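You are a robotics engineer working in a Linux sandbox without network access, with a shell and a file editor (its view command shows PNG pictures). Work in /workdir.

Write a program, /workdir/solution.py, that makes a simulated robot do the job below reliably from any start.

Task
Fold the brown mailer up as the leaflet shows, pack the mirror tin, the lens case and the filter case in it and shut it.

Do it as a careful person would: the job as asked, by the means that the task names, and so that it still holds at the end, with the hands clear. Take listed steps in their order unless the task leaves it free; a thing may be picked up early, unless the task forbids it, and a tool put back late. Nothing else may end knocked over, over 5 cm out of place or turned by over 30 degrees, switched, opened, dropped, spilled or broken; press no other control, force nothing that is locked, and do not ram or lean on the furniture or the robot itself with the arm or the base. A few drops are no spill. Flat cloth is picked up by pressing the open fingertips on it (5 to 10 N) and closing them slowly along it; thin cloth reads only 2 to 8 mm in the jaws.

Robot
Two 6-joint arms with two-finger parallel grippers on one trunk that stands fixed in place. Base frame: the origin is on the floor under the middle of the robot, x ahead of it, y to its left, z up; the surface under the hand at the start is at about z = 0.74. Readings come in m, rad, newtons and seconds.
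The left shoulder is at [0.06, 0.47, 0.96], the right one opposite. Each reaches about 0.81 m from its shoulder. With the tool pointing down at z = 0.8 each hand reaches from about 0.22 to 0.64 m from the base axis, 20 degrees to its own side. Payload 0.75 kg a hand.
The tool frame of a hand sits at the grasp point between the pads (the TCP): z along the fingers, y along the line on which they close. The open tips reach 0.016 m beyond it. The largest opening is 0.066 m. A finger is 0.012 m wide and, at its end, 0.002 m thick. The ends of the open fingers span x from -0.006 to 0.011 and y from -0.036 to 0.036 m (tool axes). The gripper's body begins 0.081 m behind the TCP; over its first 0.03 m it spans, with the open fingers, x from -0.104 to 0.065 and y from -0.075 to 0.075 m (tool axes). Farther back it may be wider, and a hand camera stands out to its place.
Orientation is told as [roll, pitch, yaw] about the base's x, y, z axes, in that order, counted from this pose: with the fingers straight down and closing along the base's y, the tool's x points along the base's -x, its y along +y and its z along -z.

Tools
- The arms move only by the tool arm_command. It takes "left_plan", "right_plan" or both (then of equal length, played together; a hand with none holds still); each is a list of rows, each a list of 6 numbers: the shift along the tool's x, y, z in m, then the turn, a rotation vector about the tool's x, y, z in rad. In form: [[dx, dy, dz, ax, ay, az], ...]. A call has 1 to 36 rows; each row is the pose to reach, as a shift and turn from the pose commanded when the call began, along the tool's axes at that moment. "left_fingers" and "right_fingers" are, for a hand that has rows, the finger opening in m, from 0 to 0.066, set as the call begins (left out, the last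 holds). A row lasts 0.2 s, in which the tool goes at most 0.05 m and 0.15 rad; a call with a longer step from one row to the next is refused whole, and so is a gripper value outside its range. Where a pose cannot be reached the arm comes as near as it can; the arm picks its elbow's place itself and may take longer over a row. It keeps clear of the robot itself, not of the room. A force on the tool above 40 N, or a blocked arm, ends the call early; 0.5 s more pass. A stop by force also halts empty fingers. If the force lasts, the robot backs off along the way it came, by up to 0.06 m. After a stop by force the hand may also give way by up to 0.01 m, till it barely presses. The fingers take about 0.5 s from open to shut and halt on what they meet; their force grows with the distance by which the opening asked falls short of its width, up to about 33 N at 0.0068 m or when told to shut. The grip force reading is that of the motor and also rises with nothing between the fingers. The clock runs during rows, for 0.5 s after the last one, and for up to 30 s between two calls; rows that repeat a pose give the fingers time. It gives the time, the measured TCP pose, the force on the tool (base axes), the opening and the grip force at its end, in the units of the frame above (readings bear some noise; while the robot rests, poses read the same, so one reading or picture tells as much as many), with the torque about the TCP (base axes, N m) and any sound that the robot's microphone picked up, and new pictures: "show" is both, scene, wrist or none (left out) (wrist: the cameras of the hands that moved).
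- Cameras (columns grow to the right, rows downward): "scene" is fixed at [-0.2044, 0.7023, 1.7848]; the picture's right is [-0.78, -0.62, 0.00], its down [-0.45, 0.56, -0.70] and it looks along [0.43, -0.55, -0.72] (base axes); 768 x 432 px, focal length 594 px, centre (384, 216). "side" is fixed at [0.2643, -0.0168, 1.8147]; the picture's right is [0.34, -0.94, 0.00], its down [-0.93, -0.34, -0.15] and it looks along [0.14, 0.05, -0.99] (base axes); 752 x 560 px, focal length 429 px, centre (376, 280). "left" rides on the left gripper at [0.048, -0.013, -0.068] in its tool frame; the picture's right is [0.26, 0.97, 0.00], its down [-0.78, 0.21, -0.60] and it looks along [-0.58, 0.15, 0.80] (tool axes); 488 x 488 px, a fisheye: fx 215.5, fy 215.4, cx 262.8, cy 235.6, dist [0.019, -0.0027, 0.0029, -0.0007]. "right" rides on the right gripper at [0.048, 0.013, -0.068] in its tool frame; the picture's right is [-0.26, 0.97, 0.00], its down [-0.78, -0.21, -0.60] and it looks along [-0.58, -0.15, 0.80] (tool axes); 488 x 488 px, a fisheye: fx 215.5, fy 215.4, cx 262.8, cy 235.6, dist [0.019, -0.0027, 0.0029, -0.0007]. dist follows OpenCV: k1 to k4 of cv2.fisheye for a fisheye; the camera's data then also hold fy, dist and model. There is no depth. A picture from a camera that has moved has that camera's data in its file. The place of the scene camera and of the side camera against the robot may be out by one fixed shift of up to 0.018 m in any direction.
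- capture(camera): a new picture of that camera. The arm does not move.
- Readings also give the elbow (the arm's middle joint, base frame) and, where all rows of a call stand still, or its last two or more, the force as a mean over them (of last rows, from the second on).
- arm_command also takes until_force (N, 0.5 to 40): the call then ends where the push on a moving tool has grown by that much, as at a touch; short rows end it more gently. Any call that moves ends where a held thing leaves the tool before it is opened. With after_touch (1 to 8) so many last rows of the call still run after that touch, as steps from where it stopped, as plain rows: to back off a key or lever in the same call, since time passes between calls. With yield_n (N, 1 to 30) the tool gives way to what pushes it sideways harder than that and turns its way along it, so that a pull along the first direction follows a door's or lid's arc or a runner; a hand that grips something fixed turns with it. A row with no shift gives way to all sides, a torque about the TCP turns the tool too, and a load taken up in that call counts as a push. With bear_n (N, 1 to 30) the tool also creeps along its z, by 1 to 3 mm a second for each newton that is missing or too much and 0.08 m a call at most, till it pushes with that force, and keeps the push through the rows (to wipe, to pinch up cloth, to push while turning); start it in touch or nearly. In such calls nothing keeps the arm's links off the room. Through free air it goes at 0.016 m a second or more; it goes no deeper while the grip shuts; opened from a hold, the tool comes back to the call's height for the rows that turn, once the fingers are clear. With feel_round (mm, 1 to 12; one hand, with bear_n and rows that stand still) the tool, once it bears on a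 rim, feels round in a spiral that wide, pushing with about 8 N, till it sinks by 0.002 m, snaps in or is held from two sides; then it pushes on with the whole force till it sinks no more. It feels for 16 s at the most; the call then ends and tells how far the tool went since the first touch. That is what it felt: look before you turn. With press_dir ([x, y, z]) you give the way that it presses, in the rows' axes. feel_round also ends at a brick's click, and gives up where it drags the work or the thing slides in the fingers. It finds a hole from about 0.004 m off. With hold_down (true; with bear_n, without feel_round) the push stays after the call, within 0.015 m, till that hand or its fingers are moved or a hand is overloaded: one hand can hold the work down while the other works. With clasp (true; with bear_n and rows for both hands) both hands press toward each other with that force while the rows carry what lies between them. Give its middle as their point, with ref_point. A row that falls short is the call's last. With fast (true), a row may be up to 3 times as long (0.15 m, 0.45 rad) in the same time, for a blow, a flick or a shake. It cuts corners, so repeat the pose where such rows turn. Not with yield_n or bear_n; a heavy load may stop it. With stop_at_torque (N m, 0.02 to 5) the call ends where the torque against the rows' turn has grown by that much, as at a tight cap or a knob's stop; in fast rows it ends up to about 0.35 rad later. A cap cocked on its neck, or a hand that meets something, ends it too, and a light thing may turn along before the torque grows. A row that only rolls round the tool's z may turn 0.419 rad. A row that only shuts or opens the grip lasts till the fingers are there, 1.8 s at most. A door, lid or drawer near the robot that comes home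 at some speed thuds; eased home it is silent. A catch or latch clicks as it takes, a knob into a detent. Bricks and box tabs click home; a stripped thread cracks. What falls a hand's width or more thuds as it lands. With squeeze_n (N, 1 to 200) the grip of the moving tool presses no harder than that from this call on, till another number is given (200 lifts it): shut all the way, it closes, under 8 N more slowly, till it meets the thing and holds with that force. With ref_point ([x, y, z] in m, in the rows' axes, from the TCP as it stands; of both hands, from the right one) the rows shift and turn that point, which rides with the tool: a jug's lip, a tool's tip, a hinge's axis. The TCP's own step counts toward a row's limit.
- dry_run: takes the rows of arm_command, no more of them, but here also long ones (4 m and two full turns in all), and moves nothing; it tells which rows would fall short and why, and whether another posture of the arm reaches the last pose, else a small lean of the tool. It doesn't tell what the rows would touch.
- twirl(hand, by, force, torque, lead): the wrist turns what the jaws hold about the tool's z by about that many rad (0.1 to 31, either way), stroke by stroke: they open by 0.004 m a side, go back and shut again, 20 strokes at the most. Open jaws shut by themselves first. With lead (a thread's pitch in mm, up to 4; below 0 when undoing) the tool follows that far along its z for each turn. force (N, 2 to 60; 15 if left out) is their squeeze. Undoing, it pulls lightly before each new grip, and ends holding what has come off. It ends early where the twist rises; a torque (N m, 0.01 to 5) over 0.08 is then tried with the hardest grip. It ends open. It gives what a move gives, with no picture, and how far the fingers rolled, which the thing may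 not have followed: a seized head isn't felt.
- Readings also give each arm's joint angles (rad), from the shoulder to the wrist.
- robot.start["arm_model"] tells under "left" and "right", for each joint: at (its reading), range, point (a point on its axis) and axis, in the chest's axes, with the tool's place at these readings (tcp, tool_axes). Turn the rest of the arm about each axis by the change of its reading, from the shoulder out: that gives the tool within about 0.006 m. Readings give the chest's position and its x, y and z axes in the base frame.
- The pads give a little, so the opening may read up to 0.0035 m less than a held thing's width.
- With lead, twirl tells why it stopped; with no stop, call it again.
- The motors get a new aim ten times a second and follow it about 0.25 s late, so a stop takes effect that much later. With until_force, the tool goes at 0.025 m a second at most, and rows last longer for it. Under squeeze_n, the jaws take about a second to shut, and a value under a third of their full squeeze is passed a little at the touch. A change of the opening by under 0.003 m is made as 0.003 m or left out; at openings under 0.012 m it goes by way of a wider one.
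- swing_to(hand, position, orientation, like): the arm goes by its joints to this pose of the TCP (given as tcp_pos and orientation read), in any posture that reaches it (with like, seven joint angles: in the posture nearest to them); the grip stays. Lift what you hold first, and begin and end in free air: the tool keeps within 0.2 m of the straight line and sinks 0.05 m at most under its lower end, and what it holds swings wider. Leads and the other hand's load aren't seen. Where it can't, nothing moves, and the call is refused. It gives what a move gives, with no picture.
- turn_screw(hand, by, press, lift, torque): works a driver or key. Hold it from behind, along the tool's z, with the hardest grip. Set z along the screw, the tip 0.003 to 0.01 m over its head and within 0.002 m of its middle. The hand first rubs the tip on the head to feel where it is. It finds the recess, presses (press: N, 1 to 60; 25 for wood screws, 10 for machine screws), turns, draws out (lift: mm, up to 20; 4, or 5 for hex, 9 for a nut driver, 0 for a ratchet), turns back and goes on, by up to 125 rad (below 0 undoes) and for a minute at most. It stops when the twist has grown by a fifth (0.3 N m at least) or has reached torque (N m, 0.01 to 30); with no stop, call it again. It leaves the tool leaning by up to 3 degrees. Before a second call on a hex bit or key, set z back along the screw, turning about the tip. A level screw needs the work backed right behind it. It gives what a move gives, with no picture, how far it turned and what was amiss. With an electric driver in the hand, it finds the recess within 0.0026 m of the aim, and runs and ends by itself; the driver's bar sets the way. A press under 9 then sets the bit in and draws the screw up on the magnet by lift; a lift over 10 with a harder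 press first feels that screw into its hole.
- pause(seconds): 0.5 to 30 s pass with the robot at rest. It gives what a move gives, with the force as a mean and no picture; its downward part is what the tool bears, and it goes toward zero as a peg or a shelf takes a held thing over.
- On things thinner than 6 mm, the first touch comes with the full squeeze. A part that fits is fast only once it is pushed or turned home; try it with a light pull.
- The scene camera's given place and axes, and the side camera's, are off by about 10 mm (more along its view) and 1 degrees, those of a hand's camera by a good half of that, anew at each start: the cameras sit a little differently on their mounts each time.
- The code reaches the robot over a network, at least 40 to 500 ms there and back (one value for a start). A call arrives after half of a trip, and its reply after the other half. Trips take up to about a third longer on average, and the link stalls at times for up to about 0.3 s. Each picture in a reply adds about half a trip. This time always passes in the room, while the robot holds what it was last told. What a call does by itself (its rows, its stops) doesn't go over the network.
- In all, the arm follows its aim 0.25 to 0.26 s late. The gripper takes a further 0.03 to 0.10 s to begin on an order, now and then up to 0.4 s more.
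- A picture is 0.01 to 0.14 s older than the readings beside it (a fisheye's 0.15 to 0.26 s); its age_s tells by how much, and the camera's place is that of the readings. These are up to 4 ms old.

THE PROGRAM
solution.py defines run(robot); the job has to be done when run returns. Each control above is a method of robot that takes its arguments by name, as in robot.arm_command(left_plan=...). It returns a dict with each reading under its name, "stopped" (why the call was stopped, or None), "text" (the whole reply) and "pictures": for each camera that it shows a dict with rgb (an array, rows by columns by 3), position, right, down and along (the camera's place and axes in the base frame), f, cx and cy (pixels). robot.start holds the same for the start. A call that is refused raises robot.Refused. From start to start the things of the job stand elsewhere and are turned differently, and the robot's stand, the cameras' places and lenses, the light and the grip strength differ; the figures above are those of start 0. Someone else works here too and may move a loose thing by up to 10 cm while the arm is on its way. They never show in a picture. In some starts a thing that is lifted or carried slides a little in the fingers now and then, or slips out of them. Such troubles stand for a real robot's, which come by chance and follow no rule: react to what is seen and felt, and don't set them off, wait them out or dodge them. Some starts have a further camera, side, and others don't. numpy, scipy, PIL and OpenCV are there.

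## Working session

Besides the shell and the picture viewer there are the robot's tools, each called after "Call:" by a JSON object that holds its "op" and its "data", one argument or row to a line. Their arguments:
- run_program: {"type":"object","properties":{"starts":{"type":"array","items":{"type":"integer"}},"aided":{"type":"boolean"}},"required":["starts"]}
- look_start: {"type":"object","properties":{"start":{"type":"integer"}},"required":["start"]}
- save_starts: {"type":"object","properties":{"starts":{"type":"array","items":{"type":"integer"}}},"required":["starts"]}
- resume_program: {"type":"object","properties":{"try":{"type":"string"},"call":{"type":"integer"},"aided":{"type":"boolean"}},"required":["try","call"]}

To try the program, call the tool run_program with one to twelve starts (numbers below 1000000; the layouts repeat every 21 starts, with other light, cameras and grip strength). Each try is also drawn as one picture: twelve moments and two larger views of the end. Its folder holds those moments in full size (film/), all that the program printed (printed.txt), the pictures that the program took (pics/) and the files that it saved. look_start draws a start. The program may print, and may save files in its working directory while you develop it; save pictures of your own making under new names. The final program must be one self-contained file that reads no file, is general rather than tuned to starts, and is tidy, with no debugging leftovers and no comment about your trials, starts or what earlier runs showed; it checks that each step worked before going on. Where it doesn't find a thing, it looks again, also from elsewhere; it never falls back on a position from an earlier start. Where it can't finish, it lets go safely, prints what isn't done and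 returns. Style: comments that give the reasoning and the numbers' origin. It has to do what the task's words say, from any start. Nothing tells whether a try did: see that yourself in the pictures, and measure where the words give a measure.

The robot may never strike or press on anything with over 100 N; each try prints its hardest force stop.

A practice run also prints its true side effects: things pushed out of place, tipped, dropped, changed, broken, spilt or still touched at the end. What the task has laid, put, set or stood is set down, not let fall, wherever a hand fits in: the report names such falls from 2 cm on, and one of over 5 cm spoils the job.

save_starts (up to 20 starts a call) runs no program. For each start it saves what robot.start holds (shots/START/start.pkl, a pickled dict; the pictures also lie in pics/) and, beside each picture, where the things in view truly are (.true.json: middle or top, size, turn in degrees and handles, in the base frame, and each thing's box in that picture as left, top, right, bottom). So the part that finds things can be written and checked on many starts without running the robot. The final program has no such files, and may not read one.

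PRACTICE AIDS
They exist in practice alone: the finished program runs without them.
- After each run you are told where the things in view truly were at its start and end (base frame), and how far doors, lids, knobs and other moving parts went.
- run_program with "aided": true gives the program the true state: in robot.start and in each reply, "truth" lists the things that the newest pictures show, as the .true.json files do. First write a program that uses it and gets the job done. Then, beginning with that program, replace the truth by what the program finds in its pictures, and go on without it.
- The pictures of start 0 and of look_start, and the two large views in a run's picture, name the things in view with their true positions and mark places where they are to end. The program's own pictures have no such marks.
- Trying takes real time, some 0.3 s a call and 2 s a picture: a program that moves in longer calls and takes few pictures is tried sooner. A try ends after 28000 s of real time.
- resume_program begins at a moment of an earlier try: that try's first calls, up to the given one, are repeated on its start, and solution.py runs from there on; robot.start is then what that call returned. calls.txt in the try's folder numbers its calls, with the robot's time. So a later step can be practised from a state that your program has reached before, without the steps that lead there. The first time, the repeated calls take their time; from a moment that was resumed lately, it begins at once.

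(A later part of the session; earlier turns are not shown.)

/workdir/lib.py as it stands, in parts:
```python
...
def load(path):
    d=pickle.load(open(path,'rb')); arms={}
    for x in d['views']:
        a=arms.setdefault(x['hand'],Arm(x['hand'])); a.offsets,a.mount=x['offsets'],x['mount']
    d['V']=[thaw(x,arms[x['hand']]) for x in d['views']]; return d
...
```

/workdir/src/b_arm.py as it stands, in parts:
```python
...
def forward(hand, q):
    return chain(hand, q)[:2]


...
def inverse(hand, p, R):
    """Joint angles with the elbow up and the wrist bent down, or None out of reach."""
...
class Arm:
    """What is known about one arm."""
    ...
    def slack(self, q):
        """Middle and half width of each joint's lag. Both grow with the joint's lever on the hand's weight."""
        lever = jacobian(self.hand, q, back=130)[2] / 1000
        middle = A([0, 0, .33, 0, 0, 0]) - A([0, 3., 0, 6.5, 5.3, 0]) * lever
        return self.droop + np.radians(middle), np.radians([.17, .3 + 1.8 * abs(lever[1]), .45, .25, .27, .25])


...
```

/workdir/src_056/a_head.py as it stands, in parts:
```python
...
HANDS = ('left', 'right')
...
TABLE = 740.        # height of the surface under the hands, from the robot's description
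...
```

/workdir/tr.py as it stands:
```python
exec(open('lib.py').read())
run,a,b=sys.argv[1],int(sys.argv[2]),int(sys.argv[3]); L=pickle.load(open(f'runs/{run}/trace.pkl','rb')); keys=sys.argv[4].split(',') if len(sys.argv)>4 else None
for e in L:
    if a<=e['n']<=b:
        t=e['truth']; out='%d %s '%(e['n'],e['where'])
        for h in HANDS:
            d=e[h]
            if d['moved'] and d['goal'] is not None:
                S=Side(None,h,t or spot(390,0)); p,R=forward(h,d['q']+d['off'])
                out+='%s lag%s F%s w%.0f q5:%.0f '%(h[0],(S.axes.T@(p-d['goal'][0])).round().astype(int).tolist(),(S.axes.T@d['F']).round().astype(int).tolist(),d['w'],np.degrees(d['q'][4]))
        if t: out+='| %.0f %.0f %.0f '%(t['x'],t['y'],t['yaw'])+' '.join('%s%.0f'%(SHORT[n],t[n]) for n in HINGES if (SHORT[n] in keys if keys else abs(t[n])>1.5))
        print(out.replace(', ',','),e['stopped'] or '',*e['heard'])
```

```bash
cd /workdir && python3 - <<'E'
import pickle,glob
for f in sorted(glob.glob('runs/057*/trace.pkl')):
    print(f[9:15],[(e['n'],e['where'],round(e['truth']['right outer']),round(e['truth']['left outer'])) for e in pickle.load(open(f,'rb')) if e['heard']])
E
python3 tr.py 057_start1 308 320 ro,rt,ri | cut -c1-120; python3 tr.py 057_start1 229 234 ro,rt,ri | cut -c1-120
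```

```text
start1 []
start2 [(262, 'click_home:1254', 90, 1), (317, 'click_home:1254', 90, 90)]
start4 [(332, 'click_home:1254', 90, 2), (389, 'click_home:1254', 90, 90)]
start5 [(257, 'click_home:1254', 90, 1), (312, 'click_home:1254', 90, 90)]
start6 []
start7 [(287, 'click_home:1254', 90, 1), (353, 'click_home:1254', 90, 90)]
308 holding_ear:1155 l lag[0,2,3] F[5,-3,10] w2 q5:39 | 394 11 -86 ro90 rt72 ri108 
309 holding_ear:1156 l lag[1,-1,-2] F[1,-2,2] w30 q5:39 | 395 11 -86 ro90 rt72 ri108 
310 holding_ear:1157 l lag[-2,-1,0] F[-5,3,-1] w30 q5:32 | 396 11 -86 ro90 rt72 ri108 
311 roll_side:1236 r lag[2,2,3] F[5,-3,1] w20 q5:38 | 396 8 -86 ro89 rt72 ri96 
312 click_home:1251 r lag[1,-1,-2] F[-1,0,-4] w20 q5:42 | 393 6 -87 ro89 rt72 ri95 
313 click_home:1252 r lag[2,0,-2] F[-3,2,0] w9 q5:41 | 394 8 -87 ro90 rt72 ri108 
314 click_home:1254 r lag[4,-1,-7] F[4,-3,2] w9 q5:52 | 395 4 -88 ro90 rt74 ri107 
315 click_home:1254 r lag[4,0,-4] F[6,-4,2] w9 q5:59 | 396 3 -87 ro90 rt75 ri106 
316 click_home:1254 r lag[0,2,6] F[9,-3,10] w10 q5:67 | 398 6 -86 ro90 rt76 ri104 
317 click_home:1254 r lag[-5,4,18] F[10,-4,19] w10 q5:74 | 398 9 -85 ro90 rt76 ri104 
318 click_home:1254 r lag[-9,6,30] F[12,-6,24] w11 q5:81 | 399 12 -85 ro90 rt75 ri105 
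319 click_home:1258 r lag[2,2,4] F[0,1,9] w65 q5:82 | 397 25 -83 ro90 rt74 ri105 
320 click_home:1259 r lag[1,0,-1] F[-4,4,-1] w66 q5:41 | 397 25 -83 ro90 rt74 ri105 
229 crease_by_edge:949 r lag[0,2,0] F[3,-4,1] w66 q5:52 | 388 4 -89 ro0 rt1 ri0 
230 crease_by_edge:950 r lag[-1,1,1] F[0,1,1] w66 q5:39 | 388 4 -89 ro0 rt1 ri0 
231 crease_by_edge:955 r lag[-2,-5,-5] F[0,1,-3] w66 q5:46 | 388 4 -89 ro0 rt-0 ri-0 
232 crease_by_edge:956 r lag[1,1,-2] F[-3,3,-2] w66 q5:49 | 388 4 -89 ro0 rt-0 ri-0 
233 holding_front:1129 l lag[-1,1,3] F[1,0,8] w2 q5:29 | 388 4 -89 ro0 rt-0 ri-0 
234 holding_front:1130 l lag[1,-3,-2] F[0,1,1] w30 q5:29 | 388 4 -89 ro0 rt-0 ri-0 
```

```bash
cd /workdir && cat > w8.py <<'E'
exec(open('lib.py').read())
for f in sorted(glob.glob('runs/057*/trace.pkl')):
    L=pickle.load(open(f,'rb')); out=[]; last=None
    for a,e in zip(L,L[1:]):
        for h in HANDS:
            d=e[h]
            if d['moved'] and d['push'][2]<-9 and e['where'].split(':')[0] in('holding_flat','crease_front') and a[h]['push'][2]>-1:
                p,R=forward(h,d['q']+d['off']); z=min((p+R@[x,s*(d['w']/2+1),16])[2] for x in(-1.2,8.5) for s in(-1,1))-TABLE-3
                out.append('%s%.1f'%(h[0],z))
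    print(f[9:15],*out)
L=pickle.load(open('runs/057_start2/trace.pkl','rb'))
E
python3 w8.py; python3 tr.py 057_start2 256 263 ro,rt,ri | cut -c1-120;  python3 tr.py 057_start6 255 264 ro,rt,ri | cut -c1-120; for a in 245 259 273; do python3 tr.py 057_start1 $a $a ro,rt,ri; done;  python3 tr.py 057_start2 221 221 ro,rt,ri; python3 tr.py 057_start4 250 250 ro,rt,ri
```

```text
start1 l-1.5 l-0.6 l-1.0 r-3.1 l-1.1 l-0.8 l-0.3 r-2.0
start2 l0.6 l-0.3 l-0.4 r-3.5 l-0.0 l0.7 l-0.0 r0.4
start4 l-0.4 l0.5 l-0.2 r-3.3 l0.5 l0.1 l-0.4 r0.1 r-0.7
start5 l-0.4 l-0.2 l-0.4 r-2.7 r-3.1 l-0.3 l-0.2 l-0.3 r-0.7
start6 l-3.3 l0.4 l-2.2 r-2.7 l-2.2 l-2.8 l-2.0 r0.3
start7 l-0.7 l0.5 l-0.8 r-3.8 r-3.0 l0.0 l-0.6 l0.0 r-0.0
256 holding_ear:1155 l lag[0,3,3] F[6,-2,5] w2 q5:43 | 393 3 -84 ro90 rt72 ri108 
257 holding_ear:1156 l lag[1,0,0] F[-1,1,2] w30 q5:43 | 393 3 -84 ro90 rt72 ri108 
258 holding_ear:1157 l lag[-4,1,1] F[-5,3,-1] w30 q5:36 | 393 3 -84 ro90 rt72 ri108 
259 roll_side:1236 r lag[0,0,0] F[5,-3,4] w19 q5:34 | 393 3 -84 ro90 rt75 ri104 
260 click_home:1251 r lag[-1,-2,-1] F[0,0,-3] w20 q5:39 | 393 3 -84 ro90 rt76 ri103 
261 click_home:1252 r lag[0,1,1] F[-4,3,0] w9 q5:38 | 395 4 -85 ro90 rt76 ri104 
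262 click_home:1254 r lag[1,1,0] F[5,-2,6] w10 q5:48 | 395 2 -85 ro90 rt80 ri100  heard: click
263 click_home:1258 r lag[1,-2,-4] F[4,-3,0] w66 q5:49 | 395 3 -85 ro90 rt80 ri99 
255 click_home:1251 r lag[-3,-1,2] F[0,0,-3] w20 q5:41 | 399 3 -86 ro89 rt71 ri96 
256 click_home:1252 r lag[-1,1,1] F[-3,2,0] w9 q5:40 | 402 5 -87 ro90 rt71 ri109 
257 click_home:1254 r lag[2,-3,-8] F[4,-3,1] w8 q5:50 | 399 1 -87 ro90 rt73 ri107 
258 click_home:1254 r lag[1,-2,-5] F[5,-3,4] w9 q5:58 | 400 1 -86 ro90 rt74 ri106 
259 click_home:1254 r lag[-2,1,4] F[8,-4,12] w10 q5:65 | 401 3 -85 ro90 rt75 ri105 
260 click_home:1254 r lag[-5,3,14] F[10,-4,17] w12 q5:72 | 402 5 -85 ro90 rt75 ri105 
261 click_home:1254 r lag[0,4,5] F[5,0,11] w20 q5:80 | 403 5 -84 ro90 rt76 ri104 
262 click_home:1258 r lag[1,-2,-9] F[-1,1,0] w66 q5:80 | 395 7 -87 ro90 rt76 ri103 
263 click_home:1259 r lag[-2,-1,1] F[-5,3,-2] w66 q5:40 | 393 6 -87 ro90 rt76 ri103 
264 look:1462 l lag[0,-1,-2] F[-1,0,1] w66 q5:46 r lag[0,0,0] F[0,0,1] w66 q5:43 | 393 6 -87 ro90 rt76 ri103 
245 crease_by_edge:955 r lag[-3,-4,-4] F[1,0,-2] w66 q5:47 | 388 9 -88 ro0 rt1 ri1 
259 crease_by_edge:955 r lag[4,-2,-7] F[6,0,-1] w66 q5:47 | 390 10 -87 ro0 rt24 ri17 
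273 crease_by_edge:955 r lag[1,-2,-5] F[4,0,-2] w66 q5:48 | 392 11 -87 ro6 rt25 ri16 
221 crease_by_edge:955 r lag[3,0,-4] F[5,0,-1] w66 q5:47 | 391 5 -85 ro-0 rt26 ri18 
250 crease_by_edge:955 r lag[1,-1,-2] F[5,0,0] w66 q5:48 | 392 3 -87 ro-0 rt15 ri37 
```

```bash
cd /workdir && (python3 tr.py 057_start4 570 575 l,t,b,rw,lw; python3 tr.py 057_start7 578 590 l,t,b,rw,lw;  python3 tr.py 057_start2 479 503 l,t,b,f | grep -v "look\|press_side"; python3 tr.py 057_start7 503 510 l,rw; python3 tr.py 057_start4 199 205 b,lbe )| cut -c1-125 | sed 's/q5:[0-9]* //g; s/ | [-0-9]* [-0-9]* [-0-9]*/|/'; sed -n '1339,1343p' runs/057_start2/solution.py | cut -c1-80
```

```text
570 shut_lid:1336 r lag[0,0,-4] F[0,-2,4] w54| b91 l49 t94 lw95 rw94 
571 shut_lid:1340 r lag[-2,-5,-3] F[3,-4,6] w46| b90 l54 t102 lw95 rw94 
572 shut_lid:1341 r lag[-3,-3,2] F[-5,2,1] w44| b91 l67 t108 lw94 rw94 
573 shut_lid:1342 r lag[-1,2,1] F[2,-1,3] w60| b91 l67 t104 lw94 rw94 
574 leave_side:1299 l lag[1,-2,-3] F[-1,3,-4] w0| b91 l67 t104 lw94 rw94 
575 shut_lid:1346 r lag[-1,1,6] F[6,-3,18] w59| b91 l83 t96 lw94 rw96 
578 shut_lid:1336 l lag[1,-1,3] F[-3,0,5] w54| b91 l45 t88 lw95 rw94 
579 shut_lid:1340 l lag[-1,-5,2] F[7,-5,6] w44| b91 l48 t108 lw95 rw94 
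580 shut_lid:1341 l lag[-2,-4,3] F[-2,0,1] w44| b91 l67 t109 lw95 rw94 
581 shut_lid:1342 l lag[0,3,2] F[4,-1,4] w60| b91 l65 t104 lw95 rw94 
582 leave_side:1299 r lag[0,-1,-2] F[-1,3,-4] w0| b91 l65 t104 lw95 rw94 
583 shut_lid:1346 l lag[-1,-1,6] F[1,-1,15] w60| b91 l82 t96 lw94 rw96 
584 shut_lid:1347 l lag[0,1,1] F[-5,3,-1] w60| b91 l82 t97 lw94 rw95 
585 look:1462 l lag[-1,-1,0] F[-1,4,-2] w66 r lag[0,-1,-1] F[1,1,-2] w66| b91 l82 t97 lw94 rw95 
588 shut_lid:1345 r lag[0,-2,-2] F[5,-4,0] w60| b91 l82 t97 lw94 rw95 
589 shut_lid:1346 r lag[1,-2,-2] F[2,0,14] w60| b91 l92 t88 lw94 rw94 
590 shut_lid:1347 r lag[-1,1,-1] F[-5,5,-1] w60| b91 l92 t88 lw94 rw94 
479 shut_lid:1334 r lag[3,-1,-6] F[6,-5,-2] w54| f90 b90 l1 t51 
480 shut_lid:1336 r lag[-1,-1,0] F[-2,0,5] w54| f90 b91 l47 t91 
481 shut_lid:1340 r lag[-2,-5,-3] F[-2,0,5] w46| f90 b91 l50 t112 
482 shut_lid:1341 r lag[-2,7,20] F[2,-2,2] w44| f90 b91 l52 t111 stopped in row 2 (right hand): the held th
483 shut_lid:1341 l lag[-3,-1,0] F[-1,1,13] w0 r lag[-6,-1,15] F[-5,2,2] w44| f90 b91 l54 t112 
484 shut_lid:1342 r lag[-5,2,14] F[4,-4,2] w58| f90 b91 l55 t89 
485 leave_side:1299 l lag[-3,3,9] F[-2,4,-3] w0| f90 b91 l55 t89 
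486 shut_lid:1346 r lag[-3,-2,5] F[-4,1,5] w61| f90 b91 l84 t60 
487 shut_lid:1347 r lag[-2,4,13] F[-4,4,-1] w61| f90 b91 l47 t60 
489 swing:188| f90 b91 l47 t60 
491 swing:188| f90 b91 l47 t60 
497 shut_lid:1334 l lag[-2,-2,-1] F[5,-5,-1] w54| f90 b91 l47 t60 
498 shut_lid:1336 l lag[0,-1,-3] F[4,-6,3] w54| f90 b90 l52 t93 
499 shut_lid:1340 l lag[-2,-6,-1] F[-7,6,0] w43| f90 b89 l56 t107 
500 shut_lid:1341 l lag[-2,-4,-2] F[-6,2,-1] w44| f90 b89 l72 t104 
501 shut_lid:1342 l lag[0,0,-1] F[5,-3,4] w61| f90 b90 l70 t102 
502 leave_side:1299 r lag[-1,0,-1] F[-2,3,-3] w0| f90 b90 l71 t102 
503 shut_lid:1346 l lag[1,-1,-3] F[2,-1,17] w60| f89 b91 l92 t88 
503 swing_flap:1074 r lag[-1,-2,2] F[0,-6,2] w54| l-5 rw-8 
504 swing_flap:1075 r lag[0,0,0] F[1,-6,2] w54| l-5 rw-8 
505 swing_flap:1076 r lag[8,10,2] F[9,-2,3] w53| l10 rw36 
506 swing_flap:1078 r lag[5,12,3] F[1,10,-4] w34| l10 rw25 
507 swing_flap:1078 r lag[7,9,1] F[9,-3,3] w27| l10 rw26 
508 swing_flap:1078 r lag[6,8,2] F[7,-4,3] w20| l8 rw26 
509 swing_flap:1079 r lag[1,1,0] F[3,-3,2] w4| l4 rw24 
510 swing_flap:1081 r lag[-2,0,-1] F[-2,5,-4] w54| l2 rw20 
199 swing_flap:1074 l lag[-1,-6,1] F[1,-4,2] w54| b75 lbe-1 
200 swing_flap:1075 l lag[1,-2,0] F[3,-3,2] w54| b76 lbe4 
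201 swing_flap:1076 l lag[0,-3,-2] F[-1,3,-4] w54| b76 lbe44 
202 swing_flap:1078 l lag[6,6,-2] F[-2,9,-6] w36| b79 lbe44 
203 swing_flap:1078 l lag[5,7,1] F[5,0,2] w29| b79 lbe41 
204 swing_flap:1078 l lag[4,6,0] F[4,-2,2] w20| b79 lbe33 
205 swing_flap:1079 l lag[4,7,0] F[-1,8,0] w4| b82 lbe11 
        # at 121 it jams on the wings; jaws of 45 mm hold it at 113.
        F.go(on_lid(max(lid, 46), max(lid - 45, 1), 45, 2.5), 45, hold=3)
        F.go([on_lid(angle, angle - 45, 45, 2.5) for angle in (52, 57, 62, 67) i
        F.go(on_lid(69, 10, 60, 3), 60, hold=2)
        leave_side(G)
```

```bash
cd /workdir && (python3 tr.py 057_start4 176 185 x; python3 tr.py 057_start7 203 212 x;  python3 tr.py 057_start1 125 132 x; python3 tr.py 057_start7 452 460 x; python3 tr.py 057_start2 488 488 x )| cut -c1-125 | sed 's/q5:[0-9]* //g; s/ | [-0-9]* [-0-9]* [-0-9]*/|/; s/stopped in/S/; s/the held.*//' ; sed -n 482,483p runs/057_start2/calls.txt | cut -c1-250
```

```text
176 swing_flap:1078 r lag[5,8,1] F[5,-2,2] w28|  
177 swing_flap:1078 r lag[7,7,-2] F[0,0,1] w19|  S row 2 (right hand): 
178 swing_flap:1078 l lag[0,2,1] F[2,-1,14] w30 r lag[4,8,3] F[2,-2,0] w19|  
179 swing_flap:1079 r lag[5,6,3] F[2,6,-2] w7|  
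180 swing_flap:1081 r lag[-1,4,12] F[-1,5,-4] w54|  
181 holding_flat:936 l lag[-3,0,10] F[0,1,-2] w30|  
182 look:1459 l lag[0,0,8] F[-3,4,-2] w66|  
183 swing:188|  
184 look:1459 r lag[1,5,11] F[-1,3,-1] w66|  
185 swing:188|  
203 swing_flap:1078 l lag[3,8,1] F[5,-1,3] w29|  
204 swing_flap:1078 l lag[6,8,0] F[2,-1,1] w19|  S row 2 (left hand): 
205 swing_flap:1078 l lag[4,8,1] F[5,-2,0] w19 r lag[1,4,2] F[2,-1,11] w30|  
206 swing_flap:1079 l lag[3,8,4] F[1,6,-8] w7|  
207 swing_flap:1081 l lag[-3,3,9] F[-2,4,-3] w54|  
208 holding_flat:936 r lag[-4,5,13] F[-1,2,-3] w30|  
209 look:1459 l lag[0,3,9] F[-1,4,-1] w66|  
210 swing:188|  
211 look:1459 r lag[-2,1,9] F[-2,6,-2] w66|  
212 swing:188|  
125 crease_front:1026 r lag[1,-3,-2] F[8,-7,15] w56|  
126 crease_front:1027 r lag[0,-3,-1] F[2,-1,5] w54|  S row 4 (right hand): 
127 crease_front:1027 l lag[1,-2,5] F[-1,1,-4] w66 r lag[1,-2,0] F[1,-1,-2] w52|  
128 crease_front:1028 r lag[0,2,10] F[0,0,-3] w66|  
129 look:1459 l lag[1,1,4] F[0,3,1] w66|  
130 swing:188|  
131 look:1459 r lag[-1,1,8] F[-2,5,-1] w66|  
132 swing:188|  
452 put_in:1599 r lag[117,7,-46] F[-1,1,1] w0|  S row 14 (right hand): 
453 put_in:1599 l lag[-2,2,7] F[-2,1,-1] w66 r lag[-1,3,6] F[0,0,-4] w0|  
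454 back_off:301 l lag[1,1,0] F[0,1,-2] w66|  
455 back_off:302 l lag[-1,0,8] F[-3,4,1] w66|  
456 back_off:301 r lag[0,1,1] F[1,-1,-2] w66|  
457 back_off:302 r lag[-1,3,6] F[-4,4,0] w66|  
458 look:1459 l lag[-3,2,8] F[-1,1,1] w66|  
459 swing:188|  
460 look:1459 r lag[-2,3,8] F[-1,2,2] w66|  
488 look:1459 l lag[-2,-1,9] F[1,-1,-2] w66|  
482 1088.5 s arm_command
483 1091.0 s arm_command
```

```bash
cd /workdir && cat > w9.py <<'E'
exec(open('lib.py').read())
for run,n,later in (('057_start4',177,(180,181)),('057_start7',204,(207,208)),('057_start1',126,(128,129)),('057_start7',452,(453,)),('057_start2',482,(485,487))):
    L={e['n']:e for e in pickle.load(open(f'runs/{run}/trace.pkl','rb'))}
    st=pickle.load(open(sorted(f for f in glob.glob(f'runs/{run}/state_*') if int(f[-7:-4])<n)[-1],'rb'))
    for h in HANDS:
        a=Arm(h); a.droop=st['arms'][h]['droop']; q=L[n][h]['q']; mid,half=a.slack(q)
        e=[L[k][h] for k in later if L[k][h]['moved']][0]
        print(run[-6:],h[0],(forward(h,q-mid)[0]-forward(h,q)[0]).round(),(forward(h,e['q']+e['off'])[0]-e['goal'][0]).round(),np.degrees(-mid).round(1),np.degrees(e['q']+e['off']-inverse(h,*e['goal'])).round(1))
E
python3 w9.py
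```

```text
start4 l [ 4. -5. 15.] [ 0. -3. 10.] [ 0.1 -1.4 -0.3  0.1 -0.1 -0.1] [ 0.1 -1.1  0.2  0.3 -0.4 -0. ]
start4 r [ 5.  2. 16.] [ 4.  2. 12.] [-0.2 -1.3 -0.4  0.1  0.5 -0. ] [-0.1 -0.9 -0.6  0.2  0.9  0.4]
start7 l [ 5. -3. 15.] [ 3. -3.  9.] [-0.  -1.3 -0.5  0.1  0.4  0.2] [ 0.1 -0.8 -0.4  0.3  0.5 -0.1]
start7 r [ 6.  5. 16.] [ 4.  4. 13.] [-0.1 -1.4 -0.6  0.1  0.3 -0.1] [-0.  -0.8 -0.8  0.  -0.2  0.1]
start1 l [ 3. -1. 11.] [1. 1. 4.] [-0.1 -1.3 -0.3  0.2  0.1 -0. ] [-0.4 -0.4 -0.1  0.3  0.4 -0.6]
start1 r [ 4.  7. 17.] [ 2.  0. 10.] [ 0.1 -1.7 -0.5 -0.2 -0.   0.4] [-0.1 -1.5  0.8 -0.2 -0.6  0. ]
start7 l [ 3. -3. 12.] [ 2. -2.  7.] [-0.  -1.3 -0.4  0.1 -0.2  0.1] [-0.2 -0.7 -0.4  0.5  0.   0.2]
start7 r [6. 2. 9.] [3. 1. 6.] [-0.1 -1.1 -0.5  0.1  0.2 -0.1] [-0.1 -0.8 -0.1 -0.3 -0.2  0.7]
start2 l [ 3. -3. 14.] [ 3. -3.  9.] [ 0.1 -1.4 -0.3  0.1  0.3  0.1] [ 0.2 -0.9 -0.5  0.1  0.3 -0. ]
start2 r [ 3.  4. 19.] [ 4.  2. 13.] [-0.1 -1.6 -0.4  0.1 -0.  -0.1] [-0.3 -1.  -0.7  0.4  0.3 -0.3]
```

```bash
cd /workdir && wc -l src/*.py && cat build.py && cat src/a_head.py src/b_arm.py
```

```text
   69 src/a_head.py
  280 src/b_arm.py
  115 src/c_model.py
   57 src/d_view.py
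  281 src/e_fit.py
  109 src/f_move.py
  431 src/g_fold.py
  378 src/h_job.py
   31 src/z_dev.py
    4 src/z_e2.py
   75 src/z_exp1.py
 1830 total
import sys,glob
# build.py -> final program;  build.py exp1 [run:call ...] -> with the development harness
parts=[open(f).read().rstrip('\n') for f in sorted(glob.glob('/workdir/src/[a-y]_*.py'))]
if len(sys.argv)>1:
    res={int(a.split(':')[0].split('start')[1]):'/workdir/runs/%s/state_%03d.pkl'%(a.split(':')[0],int(a.split(':')[1])) for a in sys.argv[2:]}
    parts+=[open('/workdir/src/z_dev.py').read(),'RESUME=%r'%res,open('/workdir/src/z_%s.py'%sys.argv[1]).read()]
open('/workdir/solution.py','w').write('\n\n\n'.join(parts).rstrip('\n')+'\n')
"""Folds a roll-end mailer from its flat blank, packs three things in it and shuts it.

The hands' cameras do all the seeing. The flat blank first serves as a calibration target for both arms; after that a
hinged model of the mailer is fitted to a pair of pictures before and after each step, which tells where the mailer is
and whether the step took. Lengths are in mm, forces in N and angles in degrees; only joint angles and rotation
vectors are in rad.
"""
import re
from contextlib import contextmanager
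from functools import partial
from itertools import product

import cv2
import numpy as np
from scipy.optimize import least_squares
from scipy.spatial.transform import Rotation

A = np.array
HANDS = ('left', 'right')
OTHER = {'left': 'right', 'right': 'left'}
UP = A([0., 0., 1.])
TABLE = 740.        # height of the surface under the hands, from the robot's description


class Trouble(Exception):
    """A step cannot go on as planned."""


# ---------------------------------------------------------------------------------------------------------- geometry

def cs(angle):
    return np.cos(np.radians(angle)), np.sin(np.radians(angle))


def wrap(angle):
    return (angle + 180) % 360 - 180


def heading(v):
    return np.degrees(np.arctan2(v[1], v[0]))


def rot_x(angle):
    c, s = cs(angle)
    return A([[1, 0, 0], [0, c, -s], [0, s, c]])


def rot_y(angle):
    c, s = cs(angle)
    return A([[c, 0, s], [0, 1, 0], [-s, 0, c]])


def rot_z(angle):
    c, s = cs(angle)
    return A([[c, -s, 0], [s, c, 0], [0, 0, 1]])


def rot(vector):
    return cv2.Rodrigues(A(vector, float))[0]


def rot_vector(R):
    return Rotation.from_matrix(R).as_rotvec()


def unit(v):
    return v / np.linalg.norm(v, axis=-1, keepdims=True)


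# -------------------------------------------------------------------------------------------------------------- arms

# Shoulders, links and joint ranges as the robot's arm model gives them. The two arms are mirror images.
SHOULDER = {'left': A([60., 470., 960.]), 'right': A([60., -470., 960.])}
MIRROR = {'left': -1., 'right': 1.}
UPPER_ARM, UPPER_ARM_BEND, FOREARM, WRIST_TO_TCP = 305.85, 11.218, 300., 200.
JOINT_LOW = A([-3.054, -1.815, .035, -3.054, -1.83, -3.054])
JOINT_HIGH = A([3.054, 1.2217, 3.1067, 3.054, 2.199, 3.054])
FLANGE = A([[0., 0, 1], [0, 1, 0], [-1, 0, 0]])
DOWN = np.diag([-1., 1., -1.])      # the tool's axes at roll = pitch = yaw = 0
OPEN = 66.
STIFFNESS = A([160., 250, 250, 100, 150, 100]) * 1000       # N mm of torque for each rad that a joint lags


def chain(hand, q):
    """The TCP's place, the tool's axes, and a point on and the direction of each joint's axis."""
    m, d, shoulder = MIRROR[hand], np.degrees(q), SHOULDER[hand]
    waist = rot_z(m * d[0])
    elbow = shoulder + waist @ rot_y(d[1] + UPPER_ARM_BEND) @ [0, 0, UPPER_ARM]
    forearm = waist @ rot_y(d[1] + d[2] - 90)
    wrist = elbow + forearm[:, 0] * FOREARM
    rolled = forearm @ rot_x(m * d[3])
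    flange = rolled @ rot_y(d[4]) @ rot_x(m * d[5])
    return (wrist + flange[:, 0] * WRIST_TO_TCP, flange @ FLANGE, A([shoulder, shoulder, elbow, wrist, wrist, wrist]),
            A([m * UP, waist[:, 1], waist[:, 1], m * forearm[:, 0], rolled[:, 1], m * flange[:, 0]]))


def forward(hand, q):
    return chain(hand, q)[:2]


def jacobian(hand, q, back=0.):
    """How each joint moves the point that lies so far behind the TCP."""
    p, R, points, axes = chain(hand, q)
    return np.cross(axes, p - back * R[:, 2] - points).T


def inverse(hand, p, R):
    """Joint angles with the elbow up and the wrist bent down, or None out of reach."""
    m, d = MIRROR[hand], p - R[:, 2] * WRIST_TO_TCP - SHOULDER[hand]
    span = np.linalg.norm(d)
    if span > UPPER_ARM + FOREARM:
        return None
    rise = np.arctan2(d[2], np.hypot(d[0], d[1]))
    at_shoulder = np.arccos((UPPER_ARM ** 2 + span ** 2 - FOREARM ** 2) / (2 * UPPER_ARM * span))
    at_wrist = np.arccos((FOREARM ** 2 + span ** 2 - UPPER_ARM ** 2) / (2 * FOREARM * span))
    lean, pitch = np.pi / 2 - rise - at_shoulder - np.radians(UPPER_ARM_BEND), at_wrist - rise
    M = (rot_z(heading(d)) @ rot_y(np.degrees(pitch))).T @ R @ FLANGE.T
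    return A([m * np.radians(heading(d)), lean, pitch - lean + np.pi / 2, m * np.arctan2(M[1, 0], -M[2, 0]),
              np.arccos(np.clip(M[0, 0], -1, 1)), m * np.arctan2(M[0, 1], M[0, 2])])


def feasible(hand, poses):
    """All within reach, with room to the joints' ends and away from the straight wrist and the straight elbow."""
    angles = [inverse(hand, *pose[:2]) for pose in poses]
    return all(q is not None and q[4] > .28 and q[2] > .35 and np.all((q > JOINT_LOW + .1) & (q < JOINT_HIGH - .1))
               for q in angles)


class Arm:
    """What is known about one arm."""

    def __init__(self, hand):
        self.hand = hand
        self.offsets = np.zeros(6)      # true joint angles less their readings
        self.mount = np.zeros(6)        # the camera's shift and turn from its told place on the hand
        self.droop = np.zeros(6)        # the part of each joint's lag that is learnt in free air
        self.command = None             # the pose last commanded, from which the next rows count
        self.goal = None                # the true pose last aimed at
        self.push = np.zeros(3)         # the force last asked of the fingertips
        self.sure = False               # whether the commanded pose is known exactly

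    def slack(self, q):
        """Middle and half width of each joint's lag. Both grow with the joint's lever on the hand's weight."""
        lever = jacobian(self.hand, q, back=130)[2] / 1000
        middle = A([0, 0, .33, 0, 0, 0]) - A([0, 3., 0, 6.5, 5.3, 0]) * lever
        return self.droop + np.radians(middle), np.radians([.17, .3 + 1.8 * abs(lever[1]), .45, .25, .27, .25])


class Rig:
    """Moves the true fingertips along waypoints (place, axes[, push]).

    The joints are soft and have friction, so each commanded joint leads by its slack in the way that it is going,
    and by the give that makes the wanted push.
    """

    def __init__(self, robot):
        self.robot, self.last = robot, robot.start
        self.arms = {hand: Arm(hand) for hand in HANDS}
        self.clicks = 0
        self.effort = 1.        # scales all pushes

    def call(self, name, **arguments):
        try:
            self.last = getattr(self.robot, name)(**arguments)
        except self.robot.Refused as refusal:
            raise Trouble(f'the robot refused a move ({refusal})')
        self.clicks += bool(re.search(r'heard:.*click', self.last['text']))
        return self.last

    def joints(self, hand):
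        return np.delete(A(self.last[hand + '_joint angles']), 2)       # the third reading is no joint

    def pose(self, hand):
        return forward(hand, self.joints(hand) + self.arms[hand].offsets)

    def opening(self, hand):
        return self.last[hand + '_grip_width'] * 1000

    def take_over(self, hand):
        """Makes the next move start from where the hand has got to."""
        self.arms[hand].goal, self.arms[hand].push = self.pose(hand), np.zeros(3)

    def swing(self, hand, pose):
        """Goes to a pose by the robot's own planner; from there on the commanded pose is known exactly."""
        arm = self.arms[hand]
        q = inverse(hand, *pose[:2]) - arm.offsets
        p, R = forward(hand, q)
        self.call('swing_to', hand=hand, position=(p / 1000).tolist(), like=np.insert(q, 2, 0).tolist(),
                  orientation=Rotation.from_matrix(R @ DOWN).as_euler('xyz').tolist())
        arm.command, arm.goal, arm.push, arm.sure = (p, R), pose[:2], np.zeros(3), True

    def legs(self, hand, waypoints, step, turn, travel):
        """For each waypoint, the true joint angles as a function of 0..1, and the number of rows that it needs."""
        def solve(p, R):
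            q = inverse(hand, p, R)
            if q is None:
                raise Trouble(f'a pose is out of the {hand} reach')
            return q

        def leg(p0, R0, p1, R1):
            q0, q1, turning = solve(p0, R0), solve(p1, R1), rot_vector(R0.T @ R1)

            def wrist_by_joints(u):
                q = q0 + (q1 - q0) * u
                for _ in range(4):
                    q[:3] += np.linalg.solve(jacobian(hand, q)[:, :3], p0 + (p1 - p0) * u - forward(hand, q)[0])
                return q

            return wrist_by_joints if travel else lambda u: solve(p0 + (p1 - p0) * u, R0 @ rot(turning * u))

        poses = [self.arms[hand].goal] + [w[:2] for w in waypoints]
        out = []
        for a, b in zip(poses, poses[1:]):
            path = leg(*a, *b)
            shift, angle = np.sum(strides([forward(hand, path(u)) for u in np.linspace(0, 1, 5)]), 0)
            out.append((path, max(1, int(np.ceil(max(shift / step, np.degrees(angle) / turn) - 1e-6)))))
        return out

    def commands(self, hand, waypoints, legs, counts):
        """The joint angles to command, row by row, beginning with the present command."""
        arm, q = self.arms[hand], self.joints(hand)
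        rows = [inverse(hand, *arm.command)]
        middle, half = arm.slack(q)
        way = np.clip((rows[0] + middle - q) / half, -1, 1)
        for waypoint, (path, _), count in zip(waypoints, legs, counts):
            before, arm.push = arm.push, waypoint[2] if len(waypoint) > 2 else np.zeros(3)
            for u in np.arange(1, count + 1) / count:
                aim_q = path(u) - arm.offsets
                way = np.clip(way + (aim_q - q) / np.radians(.06), -1, 1)       # turns over within the readings' step
                q = aim_q
                middle, half = arm.slack(q)
                give = jacobian(hand, q).T @ (before + (arm.push - before) * u) * self.effort / STIFFNESS
                rows.append(q - middle + half * way + give)
        arm.goal = waypoints[-1][:2]
        return rows, way

    def move(self, plans, fingers=None, step=20., turn=7., hold=0, travel=False, **options):
        """plans: a waypoint or a list of them for each hand. step and turn bound a row of 0.2 s; hold adds rows at rest.

        travel goes through free air at nearly the top speed, and turns the wrist by its joints, so that they neither
        pass their ends nor straighten.
        """
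        plans = {hand: plan if isinstance(plan, list) else [plan] for hand, plan in plans.items()}
        if travel:
            step, turn = 45., 8.
        legs = {hand: self.legs(hand, plan, step, turn, travel) for hand, plan in plans.items()}
        counts = np.max([[count for _, count in legs[hand]] for hand in plans], 0)
        angles, ways, rows = {}, {}, {hand: [] for hand in plans}
        for hand in plans:
            angles[hand], ways[hand] = self.commands(hand, plans[hand], legs[hand], counts)
        steps = np.max([strides([forward(hand, q) for q in angles[hand]]) for hand in plans], 0)
        for i, (shift, angle) in enumerate(steps):
            parts = max(1, int(np.ceil(max(shift / 47, angle / .142))))     # a row may have 50 mm and 0.15 rad
            for hand in plans:
                a, b = angles[hand][i:i + 2]
                rows[hand] += [forward(hand, a + (b - a) * (k + 1) / parts) for k in range(parts)]
        for hand, width in (fingers or {}).items():
            options[hand + '_fingers'] = float(width) / 1000
        self.play({hand: poses + poses[-1:] * hold for hand, poses in rows.items()}, options)
        if travel:
            for hand in plans:
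                arm = self.arms[hand]
                error = self.joints(hand) + arm.offsets - inverse(hand, *arm.goal)
                arm.droop += .35 * np.clip(error, -.01, .01) * (abs(ways[hand]) > .99)

    def play(self, rows, options):
        """Sends the poses in calls of 36 rows at most."""
        while any(rows.values()):
            total = len(next(iter(rows.values())))
            count = min(36, total)
            arguments = {key: value for key, value in options.items() if key != 'show' or count == total}
            for hand, poses in rows.items():
                p0, R0 = self.arms[hand].command
                arguments[hand + '_plan'] = [np.r_[R0.T @ (p - p0) / 1000, rot_vector(R0.T @ R)].tolist()
                                             for p, R in poses[:count]]
            reply = self.call('arm_command', **arguments)
            stopped = reply['stopped'] or ('a row fell short' if 'out of reach' in reply['text'] else None)
            if not stopped:
                for hand, poses in rows.items():
                    self.arms[hand].command, rows[hand] = poses[count - 1], poses[count:]
                continue
            # After a stop the rows of both arms count from where they stand.
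            rows = {hand: rows.get(hand, [arm.command] * total) for hand, arm in self.arms.items()}
            for hand, arm in self.arms.items():
                arm.command, arm.sure = forward(hand, self.joints(hand)), False
            if 'held thing' not in stopped:
                self.effort *= .9 if 'force' in stopped else 1
                raise Trouble(f'a move ended early ({stopped})')
            # Card that brushes past both pads counts as a lost load too. So the move goes on; its step checks later.
            row = re.search(r'row (\d+)', stopped)
            for hand, arm in self.arms.items():
                rest = rows[hand][min(int(row.group(1)) if row else count, count) - 1:]
                (p0, R0), (p1, R1) = arm.command, rest[0]
                rows[hand] = [(p0 + (p1 - p0) * u, R0 @ rot(rot_vector(R0.T @ R1) * u)) for u in (1 / 3, 2 / 3)] + rest

    def back_off(self, hand):
        """Lets go, and leaves along the fingers and then toward the hand's own side."""
        self.take_over(hand)
        here = self.arms[hand].goal
        p, R = backed(here, 65)
        self.move({hand: here}, {hand: OPEN}, hold=3, squeeze_n=200)
        self.move({hand: [(p, R), (p + [0, -70 * MIRROR[hand], 30], R)]}, step=15)


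def strides(poses):
    """Shift and turn from each pose to the next."""
    return A([(np.linalg.norm(b[0] - a[0]), np.linalg.norm(rot_vector(a[1].T @ b[1])))
              for a, b in zip(poses, poses[1:])])


def aim(azimuth, elevation, roll=0.):
    """Tool axes with the wrist toward that azimuth and so high over the table. At roll 0 the fisheye is beneath."""
    (ca, sa), (ce, se) = cs(azimuth), cs(elevation)
    x, z = A([se * ca, se * sa, -ce]), -A([ce * ca, ce * sa, se])
    return np.column_stack([x, np.cross(z, x), z]) @ rot_z(roll)


class Side:
    """One hand in a frame on the table: x toward that hand's own side, y toward the lid, z up from the table.

    The mailer is symmetric, so one set of waypoints serves both hands.
    """

    def __init__(self, rig, hand, place):
        self.rig, self.hand = rig, hand
        self.anchor(place)

    def anchor(self, place):
        self.origin = A([place['x'], place['y'], TABLE])
        self.axes = rot_z(place['yaw']) @ np.diag([MIRROR[self.hand], 1, 1])

    def tip(self, p, R, off=0., push=(0., 0., 0.)):
        """The waypoint that puts a fingertip's middle at p; off is how far that tip lies along the tool's y."""
        tcp = A(p, float) - R @ [3.6, off, 16]
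        return self.origin + self.axes @ tcp, self.axes @ R @ np.diag([1, MIRROR[self.hand], 1]), self.axes @ push

    def where(self, off=0.):
        p, R = self.rig.pose(self.hand)
        return self.axes.T @ (p + R @ [3.6, off * MIRROR[self.hand], 16] - self.origin)

    def go(self, plan, fingers=None, **options):
        self.rig.move({self.hand: plan}, None if fingers is None else {self.hand: fingers}, **options)


def backed(waypoint, back, up=0.):
    """The same pose drawn back along the fingers, and lifted."""
    return waypoint[0] - waypoint[1][:, 2] * back + UP * up, waypoint[1]
```

```bash
cd /workdir && cat src/c_model.py src/d_view.py
```

```text
# -------------------------------------------------------------------------------------------------------- the mailer

# Sizes measured on pictures of the flat blank. Its frame: the middle of the base, x to the right, y toward the lid.
CARD = 3.
HALF_LENGTH, HALF_WIDTH = 93.4, 51.5        # of the base, to its creases
WALL, OUTER, TOP, INNER = 57.7, 57.9, 7.1, 54.6     # front and back wall; the three strips of a rolled side wall
LID, TUCK, WING = 99.9, 50.6, 48.4
EAR_CREASE, WING_CREASE = 90., 82.2


def both_halves(half):
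    return half + [(-x, y) for x, y in reversed(half)]


def make_panels():
    """name: (parent, a point on its crease, the way across that crease, outline), parents first."""
    ear = [(90, 54.5), (135, 54.5), (136.8, 57), (136.8, 91.3), (111, 104.5), (90, 109.2)]
    panels = {
        'base': (None, (0, 0), (0, 0), both_halves([(93.4, -51.5), (93.4, 51.5)])),
        'front': ('base', (0, -51.5), (0, -1), both_halves([(90, -109.2), (90, -51.5)])),
        'back': ('base', (0, 51.5), (0, 1), both_halves([(90, 51.5), (90, 109.2)])),
        'lid': ('back', (0, 109.2), (0, 1), both_halves([(82.2, 109.2), (82.2, 209.1)])),
        'tuck': ('lid', (0, 209.1), (0, 1),
                 both_halves([(77, 209.1), (77, 240), (74.4, 249.7), (67.5, 256.6), (58, 259.7)]))}
    for hand in HANDS:
        m = MIRROR[hand]
        for name, parent, crease, outline in (
                ('front ear', 'front', 90, [(x, -y) for x, y in reversed(ear)]),
                ('back ear', 'back', 90, ear),
                ('wing', 'lid', 82.2, [(82.2, 110.5), (95, 114), (110, 126), (123.3, 142.5), (130.2, 160),
                                       (130.6, 170), (130, 184.3), (82.2, 201.8)]),
                ('outer', 'base', 93.4, [(93.4, -52.4), (151.3, -52.4), (151.3, 52.4), (93.4, 52.4)]),
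                ('top', hand + ' outer', 151.3, [(151.3, -48.4), (158.4, -48.4), (158.4, 48.4), (151.3, 48.4)]),
                ('inner', hand + ' top', 158.4, [(158.4, -48.4), (213, -45.2), (213, 45.2), (158.4, 48.4)])):
            panels[f'{hand} {name}'] = parent, (m * crease, 0), (m, 0), [(m * x, y) for x, y in outline][::int(m)]
    return panels


PANELS = make_panels()
HINGES, PLACE = list(PANELS)[1:], ('x', 'y', 'yaw')


def flat_mailer(x, y, yaw):
    """A mailer's state: its place on the table and the angle of each crease."""
    return dict({name: 0. for name in HINGES}, x=x, y=y, yaw=yaw)


def on_table(place, point):
    return A([place['x'], place['y']]) + rot_z(place['yaw'])[:2, :2] @ point


def in_frame(place, points):
    return (points - [place['x'], place['y']]) @ rot_z(place['yaw'])[:2, :2]


def placed(state):
    """For each panel the turn and the shift that take its points (z = 0 in mid card) to the base frame."""
    frames = {'base': (rot_z(state['yaw']), A([state['x'], state['y'], TABLE + CARD / 2]))}
    for name in HINGES:
        parent, crease, across, _ = PANELS[name]
        R, point = rot(A([across[1], -across[0], 0]) * np.radians(state[name])), A([*crease, 0.])
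        R0, t0 = frames[parent]
        frames[name] = R0 @ R, R0 @ (point - R @ point) + t0
    return A([R for R, _ in frames.values()]), A([t for _, t in frames.values()])


def make_slabs(step=4.):
    """Each panel as the half spaces that bound it, and points along the rims of both its faces."""
    planes, rims = [], []
    for index, (_, _, _, outline) in enumerate(PANELS.values()):
        corners = A(outline, float)
        bounds = [(0, 0, 1, CARD / 2), (0, 0, -1, CARD / 2)]
        for a, b in zip(corners, np.roll(corners, -1, 0)):
            length, along = np.linalg.norm(b - a), unit(b - a)
            out = A([along[1], -along[0]])
            bounds.append((*out, 0, out @ a))
            count = max(1, int((length - 3) / step))
            for x, y in a + np.outer(1.5 + (np.arange(count) + .5) / count * (length - 3), along):
                if (abs(x) < 12 and y < -100) or (abs(x) > 210 and abs(y) < 11):
                    continue        # the thumb notch and the locking tabs are left out
                rims += [(index, x, y, z, *along, 0, *out, 0) for z in (CARD / 2, -CARD / 2)]
        planes.append(bounds + bounds[:1] * (12 - len(bounds)))
    rims = A(rims)
    return A(planes), rims[:, 0].astype(int), rims[:, 1:4], rims[:, 4:7], rims[:, 7:10]


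PLANES, RIM_PANEL, RIM_POINT, RIM_ALONG, RIM_OUT = make_slabs()


def cast(frames, eye, rays):
    """How far along each ray it first meets the card; infinite if it does not."""
    normals = np.einsum('pij,pkj->pki', frames[0], PLANES[..., :3])
    room = PLANES[..., 3] - np.einsum('pki,pi->pk', normals, eye - frames[1])
    rate = normals @ rays.T + 1e-12
    reach = room[..., None] / rate
    enter, leave = np.where(rate < 0, reach, 0).max(1), np.where(rate > 0, reach, np.inf).min(1)
    return np.where(enter < leave, enter, np.inf).min(0)


def make_loop(outline, count=24):
    """An outline with points between its corners, so that it can follow a lens's bend."""
    corners, steps = A(outline + outline[:1], float), np.arange(count) * len(outline) / count
    return np.column_stack([np.interp(steps, np.arange(len(corners)), values) for values in corners.T] + [0 * steps])


LOOPS = A([make_loop(outline) for _, _, _, outline in PANELS.values()])


def footprint(state, to_pixel, shape):
    """The mailer's panels filled in a picture."""
    R, t = placed(state)
    mask = np.zeros(shape, np.uint8)
    for loop in np.round(to_pixel(LOOPS @ R.transpose(0, 2, 1) + t[:, None]) * 16).astype(np.int32):
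        cv2.fillPoly(mask, [loop], 1, shift=4)
    return mask
# ------------------------------------------------------------------------------------------------------------ seeing

class View:
    """A picture of a hand's camera, with its colours counted from the table's so that the light's cast drops out.

    warm is log(red / blue), rosy is log(red / green), light is the log of the brightness.
    """

    def __init__(self, arm, reply):
        self.arm, self.lens = arm, reply['pictures'][arm.hand]
        self.q = np.delete(A(reply[arm.hand + '_joint angles']), 2)
        self.opening = reply[arm.hand + '_grip_width'] * 1000
        p, R = forward(arm.hand, self.q)
        u, _, v = np.linalg.svd(np.column_stack([self.lens[key] for key in ('right', 'down', 'along')]))
        self.told_mount = R.T @ (A(self.lens['position']) * 1000 - p), R.T @ u @ v
        self.locate()
        self.rgb = cv2.GaussianBlur(self.lens['rgb'].astype(np.float32), (0, 0), .7)
        log = np.log(self.rgb + 8)
        maps = np.dstack([log[..., 0] - log[..., 2], log[..., 0] - log[..., 1], log.mean(2)])
        spots = sample(maps, self.project(grid((280, 560), (-450, 450), 10, TABLE))).reshape(-1, 3)
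        spots = spots[spots[:, 2] > np.percentile(spots[:, 2], 95) - .7]
        bare = spots[abs(spots[:, 0] - np.percentile(spots[:, 0], 25)) < .1]     # card is warmer, and the lesser part
        self.maps = maps - np.median(bare, 0).astype(np.float32)

    def mount(self, change):
        return self.told_mount[0] + change[:3], rot(change[3:]) @ self.told_mount[1]

    def seat(self, offsets, change):
        (p, R), (t, M) = forward(self.arm.hand, self.q + offsets), self.mount(change)
        return p + R @ t, R @ M

    def locate(self):
        self.pose = self.seat(self.arm.offsets, self.arm.mount)

    def bend(self, angle):
        """The fisheye's radius, in focal lengths, for an angle off its axis. The polynomial holds to the corners only."""
        return angle * np.polyval([*self.lens['dist'][::-1], 1], np.minimum(angle, 1.6) ** 2)

    def project(self, points, pose=None):
        p, R = pose or self.pose
        local = (points - p) @ R
        radius = np.hypot(local[..., 0], local[..., 1]) + 1e-9
        scale = self.bend(np.arctan2(radius, local[..., 2])) / radius
        return local[..., :2] * scale[..., None] * [self.lens['f'], self.lens['fy']] + [self.lens['cx'], self.lens['cy']]


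def grid(x_range, y_range, step, z):
    x, y = np.meshgrid(np.arange(*x_range, step), np.arange(*y_range, step), indexing='ij')
    return np.dstack([x, y, np.full(x.shape, z)]).astype(float)


def sample(image, pixels):
    """The image at these pixels; outside it, a value that reads as black."""
    pixels = np.clip(pixels, -9, 9999).astype(np.float32)
    return cv2.remap(image, pixels[..., 0], pixels[..., 1], cv2.INTER_LINEAR, borderValue=(0, 0, -9))
```

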